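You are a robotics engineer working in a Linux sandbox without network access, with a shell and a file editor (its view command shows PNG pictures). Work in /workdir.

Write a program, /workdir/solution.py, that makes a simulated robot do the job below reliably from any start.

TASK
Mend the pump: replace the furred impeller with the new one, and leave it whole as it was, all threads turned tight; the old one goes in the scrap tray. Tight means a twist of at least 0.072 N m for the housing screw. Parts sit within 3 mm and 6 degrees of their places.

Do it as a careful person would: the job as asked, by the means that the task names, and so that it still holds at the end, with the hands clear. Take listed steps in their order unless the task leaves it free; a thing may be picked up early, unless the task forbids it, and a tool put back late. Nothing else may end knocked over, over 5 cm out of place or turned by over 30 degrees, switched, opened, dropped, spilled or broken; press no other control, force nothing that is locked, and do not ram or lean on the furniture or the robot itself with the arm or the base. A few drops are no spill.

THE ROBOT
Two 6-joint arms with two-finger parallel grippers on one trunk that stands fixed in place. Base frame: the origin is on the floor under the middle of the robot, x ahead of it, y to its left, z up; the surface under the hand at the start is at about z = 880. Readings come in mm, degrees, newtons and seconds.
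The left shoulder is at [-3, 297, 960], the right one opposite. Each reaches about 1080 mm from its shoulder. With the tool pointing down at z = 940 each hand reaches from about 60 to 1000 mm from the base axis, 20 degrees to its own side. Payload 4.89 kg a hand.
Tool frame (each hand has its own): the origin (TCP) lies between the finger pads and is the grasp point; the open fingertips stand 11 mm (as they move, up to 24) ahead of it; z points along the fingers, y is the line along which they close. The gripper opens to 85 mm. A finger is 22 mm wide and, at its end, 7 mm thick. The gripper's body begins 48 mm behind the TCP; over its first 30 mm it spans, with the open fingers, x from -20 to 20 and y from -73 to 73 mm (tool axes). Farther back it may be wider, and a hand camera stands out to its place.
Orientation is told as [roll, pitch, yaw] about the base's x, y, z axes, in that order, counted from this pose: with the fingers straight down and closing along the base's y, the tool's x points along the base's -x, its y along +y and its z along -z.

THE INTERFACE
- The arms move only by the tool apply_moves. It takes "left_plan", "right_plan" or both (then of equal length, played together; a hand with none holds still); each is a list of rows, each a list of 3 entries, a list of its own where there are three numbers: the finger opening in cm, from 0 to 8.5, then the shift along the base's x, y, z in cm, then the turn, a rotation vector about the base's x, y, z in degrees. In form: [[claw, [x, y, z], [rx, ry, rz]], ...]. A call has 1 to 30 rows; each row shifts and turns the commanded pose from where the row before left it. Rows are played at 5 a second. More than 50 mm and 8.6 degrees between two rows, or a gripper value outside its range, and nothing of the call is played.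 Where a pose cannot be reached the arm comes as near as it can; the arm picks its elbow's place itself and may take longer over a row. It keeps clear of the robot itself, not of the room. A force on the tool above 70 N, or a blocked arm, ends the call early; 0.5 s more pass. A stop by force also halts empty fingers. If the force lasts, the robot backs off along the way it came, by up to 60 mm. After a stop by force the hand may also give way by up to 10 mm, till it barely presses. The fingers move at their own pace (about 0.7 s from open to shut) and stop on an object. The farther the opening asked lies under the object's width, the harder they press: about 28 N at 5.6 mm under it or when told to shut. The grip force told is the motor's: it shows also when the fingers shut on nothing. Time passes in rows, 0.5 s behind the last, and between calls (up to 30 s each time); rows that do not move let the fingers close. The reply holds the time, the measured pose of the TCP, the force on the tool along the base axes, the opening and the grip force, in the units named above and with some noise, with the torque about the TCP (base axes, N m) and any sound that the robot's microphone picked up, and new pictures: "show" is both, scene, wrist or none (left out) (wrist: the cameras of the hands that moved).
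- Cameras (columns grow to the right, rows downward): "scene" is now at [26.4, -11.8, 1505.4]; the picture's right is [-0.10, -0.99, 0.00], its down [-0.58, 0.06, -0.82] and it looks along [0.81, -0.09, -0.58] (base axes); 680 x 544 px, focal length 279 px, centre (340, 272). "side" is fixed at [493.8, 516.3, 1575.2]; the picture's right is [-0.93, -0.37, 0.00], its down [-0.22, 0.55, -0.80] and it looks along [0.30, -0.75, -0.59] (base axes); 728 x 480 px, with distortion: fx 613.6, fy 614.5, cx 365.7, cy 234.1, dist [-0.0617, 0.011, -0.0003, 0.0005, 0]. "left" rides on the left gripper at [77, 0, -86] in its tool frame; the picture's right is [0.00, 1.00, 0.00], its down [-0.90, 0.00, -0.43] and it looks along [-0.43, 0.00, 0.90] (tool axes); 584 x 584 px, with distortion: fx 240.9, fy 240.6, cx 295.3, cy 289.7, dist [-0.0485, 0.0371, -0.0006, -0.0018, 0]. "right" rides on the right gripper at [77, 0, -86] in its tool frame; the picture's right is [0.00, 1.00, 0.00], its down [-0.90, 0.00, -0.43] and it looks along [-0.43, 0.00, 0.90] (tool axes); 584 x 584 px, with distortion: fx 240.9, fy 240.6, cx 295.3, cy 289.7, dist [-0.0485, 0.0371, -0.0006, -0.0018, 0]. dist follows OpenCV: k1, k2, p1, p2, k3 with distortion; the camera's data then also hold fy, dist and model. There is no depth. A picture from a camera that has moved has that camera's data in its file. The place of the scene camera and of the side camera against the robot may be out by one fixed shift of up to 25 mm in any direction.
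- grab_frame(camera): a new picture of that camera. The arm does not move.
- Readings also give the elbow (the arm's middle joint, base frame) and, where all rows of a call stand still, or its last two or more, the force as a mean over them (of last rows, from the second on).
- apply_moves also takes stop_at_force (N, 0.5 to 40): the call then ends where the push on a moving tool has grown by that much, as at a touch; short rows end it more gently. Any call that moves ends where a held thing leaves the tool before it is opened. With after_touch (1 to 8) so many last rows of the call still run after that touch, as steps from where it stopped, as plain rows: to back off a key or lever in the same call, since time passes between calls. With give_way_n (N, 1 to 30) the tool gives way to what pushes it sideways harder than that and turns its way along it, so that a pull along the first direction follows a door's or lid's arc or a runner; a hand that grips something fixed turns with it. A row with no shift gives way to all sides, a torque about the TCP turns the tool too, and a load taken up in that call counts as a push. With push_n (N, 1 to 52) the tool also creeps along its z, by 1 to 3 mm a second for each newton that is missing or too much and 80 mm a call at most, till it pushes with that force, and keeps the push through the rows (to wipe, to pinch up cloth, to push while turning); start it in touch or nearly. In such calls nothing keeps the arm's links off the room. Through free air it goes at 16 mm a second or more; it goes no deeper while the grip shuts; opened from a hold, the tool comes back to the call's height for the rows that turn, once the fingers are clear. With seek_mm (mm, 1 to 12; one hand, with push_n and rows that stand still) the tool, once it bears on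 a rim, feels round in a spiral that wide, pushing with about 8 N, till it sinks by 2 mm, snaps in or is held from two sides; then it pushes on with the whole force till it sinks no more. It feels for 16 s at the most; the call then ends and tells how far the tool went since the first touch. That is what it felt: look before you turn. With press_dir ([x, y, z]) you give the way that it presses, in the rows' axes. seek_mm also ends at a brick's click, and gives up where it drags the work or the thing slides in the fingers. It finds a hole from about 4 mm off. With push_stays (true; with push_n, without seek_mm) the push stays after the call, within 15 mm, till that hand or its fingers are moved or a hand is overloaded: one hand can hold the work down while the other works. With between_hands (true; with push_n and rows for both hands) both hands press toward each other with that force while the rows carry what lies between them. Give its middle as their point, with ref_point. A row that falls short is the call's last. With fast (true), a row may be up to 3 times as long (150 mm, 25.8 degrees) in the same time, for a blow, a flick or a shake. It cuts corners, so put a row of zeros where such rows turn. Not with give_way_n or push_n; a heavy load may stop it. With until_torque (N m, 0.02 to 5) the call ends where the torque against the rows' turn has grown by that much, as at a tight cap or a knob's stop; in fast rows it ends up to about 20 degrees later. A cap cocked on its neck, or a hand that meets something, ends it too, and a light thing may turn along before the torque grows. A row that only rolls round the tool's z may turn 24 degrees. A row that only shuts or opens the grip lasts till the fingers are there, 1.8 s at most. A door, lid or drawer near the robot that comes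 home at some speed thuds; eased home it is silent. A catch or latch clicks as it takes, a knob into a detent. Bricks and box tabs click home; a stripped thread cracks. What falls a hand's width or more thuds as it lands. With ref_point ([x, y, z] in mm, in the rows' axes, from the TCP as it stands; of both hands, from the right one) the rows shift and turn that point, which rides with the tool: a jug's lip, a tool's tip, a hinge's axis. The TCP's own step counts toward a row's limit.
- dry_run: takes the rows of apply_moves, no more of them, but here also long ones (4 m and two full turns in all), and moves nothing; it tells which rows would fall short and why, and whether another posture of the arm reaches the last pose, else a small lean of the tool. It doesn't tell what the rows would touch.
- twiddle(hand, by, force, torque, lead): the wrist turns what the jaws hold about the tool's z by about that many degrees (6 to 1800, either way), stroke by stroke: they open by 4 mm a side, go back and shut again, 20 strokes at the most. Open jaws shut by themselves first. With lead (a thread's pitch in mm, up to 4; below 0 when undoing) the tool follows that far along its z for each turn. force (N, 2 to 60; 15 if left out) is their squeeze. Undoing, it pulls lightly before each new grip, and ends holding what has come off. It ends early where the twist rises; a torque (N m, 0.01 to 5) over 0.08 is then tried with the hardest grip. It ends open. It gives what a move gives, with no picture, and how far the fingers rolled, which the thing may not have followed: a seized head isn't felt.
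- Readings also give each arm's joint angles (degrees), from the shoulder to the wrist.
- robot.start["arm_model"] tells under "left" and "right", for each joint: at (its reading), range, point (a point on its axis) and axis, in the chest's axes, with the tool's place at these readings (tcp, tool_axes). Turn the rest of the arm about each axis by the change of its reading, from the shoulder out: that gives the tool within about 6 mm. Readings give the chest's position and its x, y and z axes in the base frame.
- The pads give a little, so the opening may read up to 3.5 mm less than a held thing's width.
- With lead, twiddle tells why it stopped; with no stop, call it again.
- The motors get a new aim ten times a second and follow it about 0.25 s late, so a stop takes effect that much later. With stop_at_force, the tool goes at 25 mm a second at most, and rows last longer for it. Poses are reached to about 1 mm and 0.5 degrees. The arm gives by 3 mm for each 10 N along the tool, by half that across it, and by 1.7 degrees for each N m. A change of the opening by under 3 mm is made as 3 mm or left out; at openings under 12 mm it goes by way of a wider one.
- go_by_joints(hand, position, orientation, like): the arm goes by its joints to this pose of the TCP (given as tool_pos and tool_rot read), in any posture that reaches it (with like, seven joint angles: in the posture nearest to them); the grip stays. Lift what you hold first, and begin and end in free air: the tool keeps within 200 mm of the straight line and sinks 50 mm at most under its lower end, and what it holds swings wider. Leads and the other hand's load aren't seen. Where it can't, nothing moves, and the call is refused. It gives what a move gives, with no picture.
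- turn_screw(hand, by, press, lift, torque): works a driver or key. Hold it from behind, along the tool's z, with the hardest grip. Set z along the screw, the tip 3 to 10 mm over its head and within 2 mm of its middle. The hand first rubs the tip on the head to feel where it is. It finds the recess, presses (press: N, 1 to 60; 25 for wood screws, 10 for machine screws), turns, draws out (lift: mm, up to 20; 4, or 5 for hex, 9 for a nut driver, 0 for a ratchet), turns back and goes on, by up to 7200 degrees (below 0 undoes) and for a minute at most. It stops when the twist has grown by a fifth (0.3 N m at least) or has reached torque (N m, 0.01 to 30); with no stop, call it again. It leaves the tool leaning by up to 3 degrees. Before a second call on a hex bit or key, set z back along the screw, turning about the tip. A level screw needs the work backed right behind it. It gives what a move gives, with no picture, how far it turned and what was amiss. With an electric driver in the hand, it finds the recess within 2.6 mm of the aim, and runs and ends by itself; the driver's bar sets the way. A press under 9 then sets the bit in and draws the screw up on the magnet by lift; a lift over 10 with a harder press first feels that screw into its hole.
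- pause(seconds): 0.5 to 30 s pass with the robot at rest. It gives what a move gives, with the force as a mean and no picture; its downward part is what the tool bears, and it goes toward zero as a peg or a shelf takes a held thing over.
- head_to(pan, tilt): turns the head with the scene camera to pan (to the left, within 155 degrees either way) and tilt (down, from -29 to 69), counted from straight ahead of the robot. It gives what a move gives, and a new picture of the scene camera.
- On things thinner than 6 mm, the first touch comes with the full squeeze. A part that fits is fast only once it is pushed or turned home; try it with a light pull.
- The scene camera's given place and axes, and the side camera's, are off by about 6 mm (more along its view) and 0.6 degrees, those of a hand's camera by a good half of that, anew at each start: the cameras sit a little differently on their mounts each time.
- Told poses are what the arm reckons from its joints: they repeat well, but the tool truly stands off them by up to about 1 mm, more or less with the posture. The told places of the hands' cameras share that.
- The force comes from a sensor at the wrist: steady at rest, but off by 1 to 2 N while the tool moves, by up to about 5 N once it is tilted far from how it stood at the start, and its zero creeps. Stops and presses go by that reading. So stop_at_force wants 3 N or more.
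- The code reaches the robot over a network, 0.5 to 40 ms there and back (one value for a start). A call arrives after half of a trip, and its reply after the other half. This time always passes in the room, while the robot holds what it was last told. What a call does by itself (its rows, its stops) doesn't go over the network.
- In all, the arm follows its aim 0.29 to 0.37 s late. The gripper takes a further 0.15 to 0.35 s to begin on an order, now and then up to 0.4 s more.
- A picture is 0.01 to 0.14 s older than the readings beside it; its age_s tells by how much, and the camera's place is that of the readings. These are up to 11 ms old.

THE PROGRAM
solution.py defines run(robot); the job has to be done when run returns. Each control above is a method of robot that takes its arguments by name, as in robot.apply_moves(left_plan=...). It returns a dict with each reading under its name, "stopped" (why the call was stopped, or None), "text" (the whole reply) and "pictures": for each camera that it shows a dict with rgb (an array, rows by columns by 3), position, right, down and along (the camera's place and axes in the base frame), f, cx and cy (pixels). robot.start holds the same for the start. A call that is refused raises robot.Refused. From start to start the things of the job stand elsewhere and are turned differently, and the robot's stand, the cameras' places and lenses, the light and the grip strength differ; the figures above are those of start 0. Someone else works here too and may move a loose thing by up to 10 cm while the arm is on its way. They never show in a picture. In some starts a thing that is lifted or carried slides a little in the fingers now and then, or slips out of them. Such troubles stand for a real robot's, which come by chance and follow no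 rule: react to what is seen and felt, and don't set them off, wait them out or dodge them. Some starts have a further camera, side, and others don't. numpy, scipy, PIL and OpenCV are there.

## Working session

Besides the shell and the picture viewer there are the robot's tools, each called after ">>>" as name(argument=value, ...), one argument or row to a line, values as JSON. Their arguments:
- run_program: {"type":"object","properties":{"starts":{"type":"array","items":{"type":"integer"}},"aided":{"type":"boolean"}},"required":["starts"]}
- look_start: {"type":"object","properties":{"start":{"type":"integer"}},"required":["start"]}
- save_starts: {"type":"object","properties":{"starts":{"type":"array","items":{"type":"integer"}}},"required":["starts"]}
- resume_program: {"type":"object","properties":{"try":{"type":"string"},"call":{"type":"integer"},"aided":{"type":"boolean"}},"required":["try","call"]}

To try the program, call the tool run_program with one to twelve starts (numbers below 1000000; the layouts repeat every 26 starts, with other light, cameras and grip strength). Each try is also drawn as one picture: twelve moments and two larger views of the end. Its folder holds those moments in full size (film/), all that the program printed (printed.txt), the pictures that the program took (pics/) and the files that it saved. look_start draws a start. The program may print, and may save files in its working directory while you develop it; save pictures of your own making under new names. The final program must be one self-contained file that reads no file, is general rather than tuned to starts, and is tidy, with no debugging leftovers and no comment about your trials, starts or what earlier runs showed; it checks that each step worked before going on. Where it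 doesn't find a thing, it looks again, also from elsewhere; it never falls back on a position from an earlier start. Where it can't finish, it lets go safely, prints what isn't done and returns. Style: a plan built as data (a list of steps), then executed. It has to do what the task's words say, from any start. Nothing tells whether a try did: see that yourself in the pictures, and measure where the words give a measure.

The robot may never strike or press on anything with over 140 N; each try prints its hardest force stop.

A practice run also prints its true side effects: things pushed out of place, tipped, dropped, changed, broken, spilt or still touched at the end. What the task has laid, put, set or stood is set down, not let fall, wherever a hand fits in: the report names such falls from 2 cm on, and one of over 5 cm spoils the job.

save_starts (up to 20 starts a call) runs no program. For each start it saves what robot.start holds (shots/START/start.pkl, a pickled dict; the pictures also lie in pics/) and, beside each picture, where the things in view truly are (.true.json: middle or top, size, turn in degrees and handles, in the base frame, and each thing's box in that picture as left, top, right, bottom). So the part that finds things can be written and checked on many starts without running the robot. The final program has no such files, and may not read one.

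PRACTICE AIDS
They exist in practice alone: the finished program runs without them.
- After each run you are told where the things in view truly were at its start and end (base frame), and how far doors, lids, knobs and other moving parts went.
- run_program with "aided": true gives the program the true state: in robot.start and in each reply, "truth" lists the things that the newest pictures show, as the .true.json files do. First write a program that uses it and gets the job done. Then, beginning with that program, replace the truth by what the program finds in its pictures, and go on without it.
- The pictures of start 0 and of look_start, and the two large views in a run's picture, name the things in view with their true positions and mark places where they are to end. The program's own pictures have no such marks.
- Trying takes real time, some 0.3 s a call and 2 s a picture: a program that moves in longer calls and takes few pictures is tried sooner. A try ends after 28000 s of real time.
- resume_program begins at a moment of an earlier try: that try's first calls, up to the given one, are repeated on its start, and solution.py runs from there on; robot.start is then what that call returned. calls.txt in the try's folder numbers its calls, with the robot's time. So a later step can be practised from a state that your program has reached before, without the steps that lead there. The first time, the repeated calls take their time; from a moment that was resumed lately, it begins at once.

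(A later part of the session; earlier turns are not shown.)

```bash
cd /workdir; for f in runs/0{1[5-9],2[0-9],3[0-7]}_start*/log.txt; do awk -v f=$(basename $(dirname $f)) '/in hand (housing|strainer|new|furred)/{ for(i=1;i<=NF;i++) if($i=="jump") j=$(i+1); n++; if (j>2 || $NF<0.4) print f, $0} END{}' $f; done | sed 's/  */ /g' | cut -c1-150 | tail -60; grep -c "in hand housing" runs/03[5-7]_start*/log.txt | awk -F: '{s+=$2} END{print s}'; grep -n -E "T (pump housing)|in hand hous|reckoned|STEP|STOP|TROUBLE|left \[|^put|^grip" runs/037_start127/log.txt | sed -n '/take off the housing/,$p' | cut -c1-170 | head -30
```

```text
018_start0 in hand furred impeller [-0.26 -0.08 0.53 0.01 -0.1 -0. ] 0.36
020_start11 in hand strainer jump 2.38 [ 1.1 -0.05 -1.77] 0.7
020_start11 in hand furred impeller jump 0.18 [-0.17 0.01 0.06] 0.37
020_start21 in hand furred impeller jump 1.47 [ 1.13 -0.02 0.95] 0.39
020_start4 in hand strainer jump 2.11 [ 0.99 -0.04 -1.74] 0.7
020_start4 in hand furred impeller jump 0.58 [-0.27 -0.09 0.51] 0.25
020_start4 in hand strainer jump 3.73 [ 1.29 -0.01 3.49] 0.72
020_start7 in hand furred impeller jump 0.99 [-0.26 0.09 0.92] 0.39
020_start7 in hand new impeller jump 2.06 [ 0.98 -0.03 -0.76] 0.73
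020_start9 in hand furred impeller jump 0.68 [-0.33 -0.02 0.35] 0.25
020_start9 in hand furred impeller jump 0.72 [-0.38 -0.05 0.4 ] 0.27
021_start4 in hand strainer jump 4.03 [1.8 0.18 3.6 ] pad 1.64 0.57
021_start4 in hand strainer jump 2.69 [-1.31 -0.01 2.34] pad 0.23 0.77
035_start100 in hand new impeller jump 2.08 [ 0.85 0. -0.36] [ 1.68 0. -0.37] -0.52 pad 0.11 0.68
035_start100 in hand furred impeller jump 2.43 [-0.61 0. 1.62] [ 0.26 -0. 1.61] 0.09 pad -0.8 0.51
035_start100 in hand new impeller jump 2.84 [ 0.01 -0. 2.78] [-0.06 0. 2.78] -0.04 pad 0.1 0.43
035_start100 in hand strainer jump 2.09 [-0.3 0. -1.13] [ 0.93 0. -1.13] -0.12 pad -0.42 0.69
035_start101 in hand furred impeller jump 0.72 [-0.5 0. -0.37] [-0.32 0. -0.41] 0.27 pad -8.3 0.36
035_start102 in hand furred impeller jump 3.9 [ 0.4 -0. 3.63] [0.18 0. 3.69] 0.41 pad -10.65 0.42
035_start102 in hand new impeller jump 2.16 [ 0.78 0. -0.46] [ 1.71 -0. -0.47] 0.05 pad -0.15 0.56
035_start102 in hand furred impeller jump 0.69 [-0.03 0. -0.46] [ 0.09 0. -0.49] -0.61 pad -11.15 0.37
035_start102 in hand new impeller jump 2.29 [ 0.84 -0. -0.51] [ 1.8 -0. -0.53] 0.2 pad -0.14 0.55
035_start102 in hand furred impeller jump 3.8 [0.28 0. 3.49] [0.03 0. 3.55] -0.53 pad -10.61 0.37
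035_start102 in hand furred impeller jump 3.57 [ 0.32 -0. 3.25] [0.06 0. 3.32] -0.1 pad -10.43 0.34
035_start102 in hand new impeller jump 2.02 [ 0.7 -0. -0.5] [ 1.55 0. -0.51] 0.11 pad -0.11 0.57
035_start104 in hand strainer jump 2.22 [ 1.07 0. -1.8 ] [ 0.74 0. -1.8 ] -0.05 pad 1.28 0.68
035_start106 in hand new impeller jump 2.53 [ 1.08 0. -0.57] [ 2.06 0. -0.58] 0.11 pad 0.52 0.49
035_start106 in hand furred impeller jump 1.29 [ 0.87 -0. 0.8 ] [ 0.61 -0. 0.82] -0.02 pad -2.47 0.36
035_start106 in hand new impeller jump 2.22 [ 0.74 0. -0.55] [ 1.69 0. -0.57] 0.17 pad -0.32 0.51
035_start106 in hand furred impeller jump 3.62 [0.34 0. 3.37] [0.09 0. 3.39] -0.03 pad -3.72 0.34
035_start106 in hand furred impeller jump 3.44 [ 0.11 -0. 3.15] [-0.17 0. 3.17] -0.02 pad -4.03 0.34
035_start106 in hand new impeller jump 2.25 [ 0.6 0. -0.62] [ 1.61 0. -0.64] 0.32 pad -0.43 0.53
035_start106 in hand furred impeller jump 1.35 [0.78 0. 1.01] [0.63 0. 1.02] -0.02 pad -2.77 0.34
035_start107 in hand strainer jump 2.06 [ 1.04 -0. -1.32] [ 1.35 0. -1.32] -0.3 pad 1.23 0.73
035_start107 in hand new impeller jump 2.15 [ 1.14 -0. -0.31] [ 1.83 -0. -0.32] 0.57 pad -0.08 0.68
035_start108 in hand housing jump 2.04 [ 0.07 -0. -0.35] [-1.48 -0. -0.23] -0.22 pad -0.52 0.64
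035_start108 in hand new impeller jump 2.22 [ 0.71 -0. -0.46] [ 1.66 0. -0.47] -0.79 pad 0.01 0.68
035_start108 in hand strainer jump 2.51 [1.05 0. 1.98] [ 1.2 -0. 1.98] -0.61 pad 0.56 0.79
035_start110 in hand new impeller jump 3.1 [ 0.48 -0. 2.92] [0.55 0. 2.92] -0.99 pad 0.37 0.44
035_start111 in hand new impeller jump 2.71 [ 0.85 0. -0.96] [ 1.88 0. -0.97] -0.52 pad -0.01 0.63
037_start124 in hand housing jump 2.36 [ 0.22 0. -0.37] [-1.7 0. -0.22] 0.69 pad 0.14 0.29
037_start124 in hand housing jump 1.59 [ 0. -0. 0.17] [-0.15 0. 0.18] 1.15 pad 0.1 0.19
037_start124 in hand housing jump 2.35 [ 0.07 -0. 1.14] [0.61 0. 1.1 ] 1.21 pad 0.36 0.2
037_start127 in hand housing jump 6.13 [-0.57 -0. 5.49] [0.09 0. 5.49] -0.86 pad 0.31 0.14
037_start127 in hand housing jump 3.24 [ 1.39 -0. -0.99] [ 1.35 0. -0.99] -1.37 pad 2.08 0.19
037_start127 in hand housing jump 2.96 [ 0.7 -0. 0.24] [2.65 0. 0.22] -0.04 pad 1.94 0.17
037_start134 in hand housing jump 2.02 [ 0.07 -0. -0.43] [-1.39 -0. -0.32] -0.24 pad -0.19 0.7
98
161:STEP take off the housing t 316.4
165:grip t 337.8 left [773.8, 69.9, 1038.4] [-0.3, -45.2, -89.1] F [2.0, 2.0, -1.0] T [-0.16, 0.16, -0.17] op 27.2 34.6 J 70.4 -84.0 
171:grip for housing 0 0 8.0
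175:    T pump housing [786.0, -70.0, 998.0] -90.0 0 [956.0, 1040.0]
178:grip t 362.2 right [795.5, -69.3, 1039.0] [-0.1, 0.1, 25.7] F [0.5, 0.1, 0.6] T [-0.07, 0.05, -0.03] op 31.3 33.9 J 37.3 -9.6 
180:      in hand housing jump 1.43 [ 0.35 -0.   -0.14] [-0.95  0.   -0.16] -0.09 pad 0.23 0.72
181:    T pump housing [651.0, -69.0, 987.0] -90.0 0 [945.0, 1029.0]
184:      reckoned [660.65 -68.93 944.13]
185:   STOP right 380.6 stopped in row 28 (right hand): the force on the tool changed by as much as was asked; the commanded pose now lies on the row's line, as far along
186:put t 380.6 right [660.2, -69.3, 963.1] [-0.2, 0.7, 25.6] F [0.4, -0.3, 0.9] T [0.03, -0.04, -0.01] op 31.3 33.9 J 78.0 -6.4 stopped in row 28 (right hand): the force
187:      left [ 0.09 -0.2   0.25]
190:STEP cycles t 386.4
193:grip for housing 0 0 8.0
197:    T pump housing [651.0, -70.0, 922.0] -90.0 0 [880.0, 964.0]
200:grip t 399.2 right [660.6, -69.1, 963.6] [-0.1, 0.2, 30.0] F [0.0, -0.5, 0.9] T [0.05, 0.02, -0.02] op 31.6 34.7 J 78.5 -10.8 
202:      in hand housing jump 6.13 [-0.57 -0.    5.49] [0.09 0.   5.49] -0.86 pad 0.31 0.14
203:TROUBLE the housing has moved in the fingers t 409.8
206:    T pump housing [766.0, -79.0, 1063.0] -76.0 33 [991.0, 1135.0]
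219:STEP cycles t 410.7
221:      in hand housing jump 3.24 [ 1.39 -0.   -0.99] [ 1.35  0.   -0.99] -1.37 pad 2.08 0.19
222:TROUBLE the housing has moved in the fingers t 412.0
225:    T pump housing [767.0, -81.0, 1062.0] -75.0 38 [987.0, 1137.0]
241:   STOP right 425.8 stopped in row 15 (right hand): the force on the tool changed by as much as was asked; the commanded pose now lies on the row's line, as far along
242:put t 425.8 right [659.3, 112.6, 996.8] [0.0, 0.3, 29.6] F [-0.1, -0.5, 1.0] T [0.1, -0.03, -0.02] op 31.3 33.4 J 48.2 2.4 stopped in row 15 (right hand): the force o
243:      left [ 0.42 -0.41 33.2 ]
244:STEP cycles t 425.8
246:      in hand housing jump 2.96 [ 0.7  -0.    0.24] [2.65 0.   0.22] -0.04 pad 1.94 0.17
247:TROUBLE the housing has moved in the fingers t 430.5
250:    T pump housing [766.0, -82.0, 1063.0] -75.0 38 [988.0, 1139.0]
266:   STOP right 444.0 stopped in row 13 (right hand): the force on the tool changed by as much as was asked; the commanded pose now lies on the row's line, as far along
```

```bash
cd /workdir; for f in runs/036_start*/log.txt runs/035_start10[0-5]/log.txt; do echo "$(basename $(dirname $f)) $(awk '/^STEP/{s=$0} /   pump \[/{lp=$0} s~/take off the housing/ && /fit housing/ && !g {h=$0} s~/take off the housing/ && /^grip t/ && h && !g && $0~/op 31|op 32/ {g=$0; print "H", h; print "G", substr(g,1,70)} /^plate/{print $0} /^SEAT housing/{print $0}' $f | sed 's/  */ /g; s/share.*//' | tr '\n' '|' | cut -c1-420)"; done; grep -h "^grip t" runs/03[67]_start*/log.txt | awk '{for(i=1;i<=NF;i++) if($i=="op") printf "%s ", $(i+1)}' | tr ' ' '\n' | awk '{printf "%d\n", $1}' | sort -n | uniq -c
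```

```text
036_start112 H fit housing [795.08 -70.08 955.87] -0.0 0.0 |G grip t 389.9 right [795.5, -70.2, 1040.4] [-0.3, -0.1, 25.5] F [-0.4, |
036_start113 H fit housing [795.94 -20.37 954.81] -0.1 0.0 |G grip t 392.5 right [794.8, -21.5, 1039.8] [0.0, -5.0, 27.9] F [0.4, 0.|
036_start114 H fit housing [795.42 29. 955.41] 0.1 0.0 |G grip t 389.7 left [793.8, 30.5, 1040.7] [0.0, -4.9, -28.2] F [0.3, -0.|
036_start115 
036_start116 
036_start117 H fit housing [795.5 -20.79 955.8 ] -0.3 0.0 |G grip t 397.2 right [794.4, -21.7, 1041.1] [0.2, -4.8, 27.8] F [-1.4, 0|
036_start118 H fit housing [795.84 30.51 955.28] 0.1 0.0 |G grip t 377.8 left [793.2, 31.8, 1039.8] [0.0, -5.0, -27.9] F [0.1, -0.|
036_start119 H fit housing [794.77 -18.92 955.14] -0.2 0.0 |G grip t 394.8 right [794.2, -19.3, 1041.1] [0.1, -5.0, 28.4] F [0.2, 0.|
036_start120 H fit housing [795.16 29.88 955.41] 0.6 0.0 |G grip t 382.7 left [794.1, 30.3, 1041.0] [-0.1, -5.2, -28.1] F [-0.1, -|
036_start121 
036_start122 H fit housing [794.75 29.1 955.81] 0.2 0.0 |G grip t 388.6 left [792.4, 30.2, 1041.3] [0.1, -5.2, -28.0] F [0.1, 0.5|
036_start123 H fit housing [795.21 -19.74 955.24] 0.5 0.0 |G grip t 404.2 right [793.7, -20.2, 1040.1] [-0.3, -4.8, 28.1] F [0.9, -|
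035_start100 H fit housing [745.11 79.8 954.78] 0.0 0.0 |G grip t 370.2 left [745.0, 79.3, 1039.3] [-0.1, 0.3, -26.3] F [0.3, -0.|plate [745.27 79.72 954.78] 0.15 0.59|plate [745.24 79.57 954.78] 0.26 0.65|plate [745.37 79.86 954.78] -0.04 0.5|SEAT housing [ 0.17 -0.38 0.33] 0.12 0.25 0.8|plate [744.96 79.56 954.78] 0.84 0.65|plate [745.04 79.64 954.78] 0.75 0.66|SEAT housing [-0.51 0.19 0.46] -0.11 0.11 0.78|
035_start101 H fit housing [795.09 -70.52 954.63] -0.4 0.0 |G grip t 381.0 right [795.6, -70.3, 1039.1] [-0.2, 0.5, 25.2] F [-0.1, 0|plate [795.44 -70.29 954.63] -0.11 0.64|plate [795.21 -70.37 954.63] -0.13 0.55|plate [795.21 -70.33 954.63] -0.19 0.52|SEAT housing [-0.42 -0.97 0.28] 0.5 0.26 0.87|
035_start102 plate [ 845.54 -119.44 955.69] 0.05 0.68|plate [ 845.71 -119.44 955.69] 0.05 0.61|plate [ 845.69 -119.32 955.69] 0.08 0.52|SEAT housing [-0.46 -0.59 0. ] 0.97 0.09 0.84|plate [ 845.19 -119.33 955.69] 0.64 0.6|plate [ 845.16 -119.57 955.69] 0.67 0.6|SEAT housing [-0.32 0.34 -0.47] -0.07 0.07 0.82|plate [ 845.06 -119.5 955.69] 0.46 0.52|plate [ 845.1 -119.44 955.69] 0.47 0.48|SEAT housing [ 0.12 -0.18 -0.09] 0.89 0.1 0
035_start103 H fit housing [745.29 79.72 955.49] 0.3 0.0 |G grip t 367.4 left [744.4, 80.1, 1040.8] [0.0, 0.0, -26.6] F [0.9, -1.1|plate [745.59 79.96 955.49] 0.12 0.65|plate [745.45 79.76 955.49] 0.18 0.7|plate [745.56 79.8 955.49] 0.2 0.72|SEAT housing [-0.35 -0.24 0.02] -0.71 0.11 0.89|plate [745.66 79.19 955.49] -0.02 0.7|plate [745.93 78.77 955.49] -0.06 0.61|SEAT housing [-0.74 0.04 0.07] -0.18 0.15 0.9|plate [745.14 79.23 
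035_start104 plate [ 795.08 -120.79 954.87] -0.11 0.75|plate [ 795.37 -120.76 954.87] -0.04 0.78|plate [ 795.34 -120.81 954.87] -0.05 0.77|SEAT housing [ 0.28 -0.05 -0.11] 0.2 0.1 0.89|plate [ 795.76 -120.48 954.87] 0.64 0.76|plate [ 795.71 -120.26 954.87] 0.61 0.81|SEAT housing [-0.57 -0.26 -0.2 ] 0.29 0.05 0.89|SEAT housing [-0.05 0.03 -0.3 ] 0.28 0.08 0.89|
035_start105 H fit housing [794.93 29.98 955.23] -0.0 0.0 |G grip t 377.5 left [792.7, 30.4, 1039.7] [0.2, -4.9, -28.2] F [-0.3, 0.|plate [794.71 29.67 955.23] 0.36 0.74|plate [794.76 29.84 955.23] 0.52 0.64|plate [795.37 29.94 955.23] -0.08 0.72|SEAT housing [-0.01 0.15 -0.29] -0.28 0.17 0.85|
      2 26
     51 27
     22 28
      5 29
      6 30
     43 31
      2 32
     15 33
```

```bash
cd /workdir; grep -h -A3 "^closing" runs/03[67]_start*/log.txt | grep -E "^closing|^grip" | awk '/^closing/{c=$2} /^grip/{for(i=1;i<=NF;i++) if($i=="op") printf "%s:%s:%s ", c, substr($4,1,1), $(i+1)}' | fold -w 200; echo; tail -12 runs/036_start123/log.txt | cut -c1-200; tail -5 runs/036_start123/printed.txt
```

```text
-59.66:l:27.7 -149.64:r:28.8 -0.37:l:27.4 -60.26:l:27.5 -150.25:r:28.8 0.51:l:26.8 -89.83:l:28.8 -179.84:r:27.3 -59.87:l:27.3 -150.0:r:28.9 0.01:l:27.3 -60.15:l:27.2 -149.98:r:28.8 -0.22:l:27.2 -60.24
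:l:27.6 -149.68:r:28.8 -0.29:l:27.2 -89.73:l:28.8 179.92:r:27.2 -59.47:l:27.5 -149.47:r:28.7 -0.41:l:27.3 -90.04:l:28.8 -179.9:r:27.3 -89.4:l:28.8 179.75:r:27.6 -59.67:l:27.5 -149.96:r:29.3 -0.11:l:27
.3 -90.08:l:29.2 179.92:r:27.2 -60.05:l:27.6 -149.89:r:28.9 0.44:l:27.2 -89.85:r:29.3 -0.06:l:27.9 -59.76:l:27.6 -150.19:r:28.8 -0.02:l:27.2 -120.21:r:31.6 -59.68:l:27.6 -149.58:r:28.8 -0.52:l:27.2 -8
9.04:r:28.8 -0.07:l:27.2 -90.0:l:28.8 -179.56:r:27.3 -59.87:l:27.2 -150.15:r:28.7 -0.45:l:27.2 -120.16:r:31.6 -60.18:l:27.7 -149.98:r:28.7 0.38:l:27.1 -90.26:l:28.9 -179.84:r:27.4 -60.05:l:27.2 -149.8
2:r:29.2 0.05:l:27.2 60.06:r:31.3 -89.92:l:29.3 -179.85:r:27.2 -59.36:l:27.2 -149.23:r:28.8 -0.17:l:27.2 -89.92:l:28.7 -179.92:r:26.7 -59.86:l:27.7 -149.73:r:28.8 0.03:l:27.2 -90.14:l:28.8 179.85:r:27
.2 
    T pump housing [650.0, 40.0, 922.0] -89.0 0 [880.0, 964.0]
    T housing screw [659.0, 88.0, 888.0] 152.0 0 [880.0, 896.0]
    T housing screw [660.0, -8.0, 888.0] -51.0 0 [880.0, 896.0]
grip t 602.1 right [657.8, 39.6, 964.1] [-0.3, -4.9, 37.5] F [0.8, -1.0, 0.1] T [0.06, 0.16, 0.05] op 31.9 26.1 J 71.2 -10.3 
  pic 59 right
      in hand housing jump 0.71 [ 0.24 -0.   -0.05] [-0.2   0.   -0.01] -0.43 pad 0.22 0.63
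    T pump housing [786.0, -20.0, 1062.0] -89.0 0 [1020.0, 1104.0]
    T housing screw [796.0, 29.0, 1021.0] 145.0 0 [1013.0, 1029.0]
    T housing screw [795.0, -67.0, 1021.0] -56.0 0 [1013.0, 1029.0]
      reckoned [ 795.85  -20.07 1019.54]
      pins 0 [-0.03  0.46  9.3 ] 2.75 -0.34 [-1.7  2.3 -1. ]
TRIAL 0 [ 0.  0. -0.] [([792.0, 26.0, 964.0], 2), ([796.0, -68.0, 962.0], 0)]  [([795.0, -20.0], -89.0)]
[ WARN:0@987.918] global loadsave.cpp:1063 imwrite_ Unsupported depth image for selected encoder is fallbacked to CV_8U.
Trying to take off the housing: the housing does not come free.
Done: the pump has its new impeller and both screws are tight.
```

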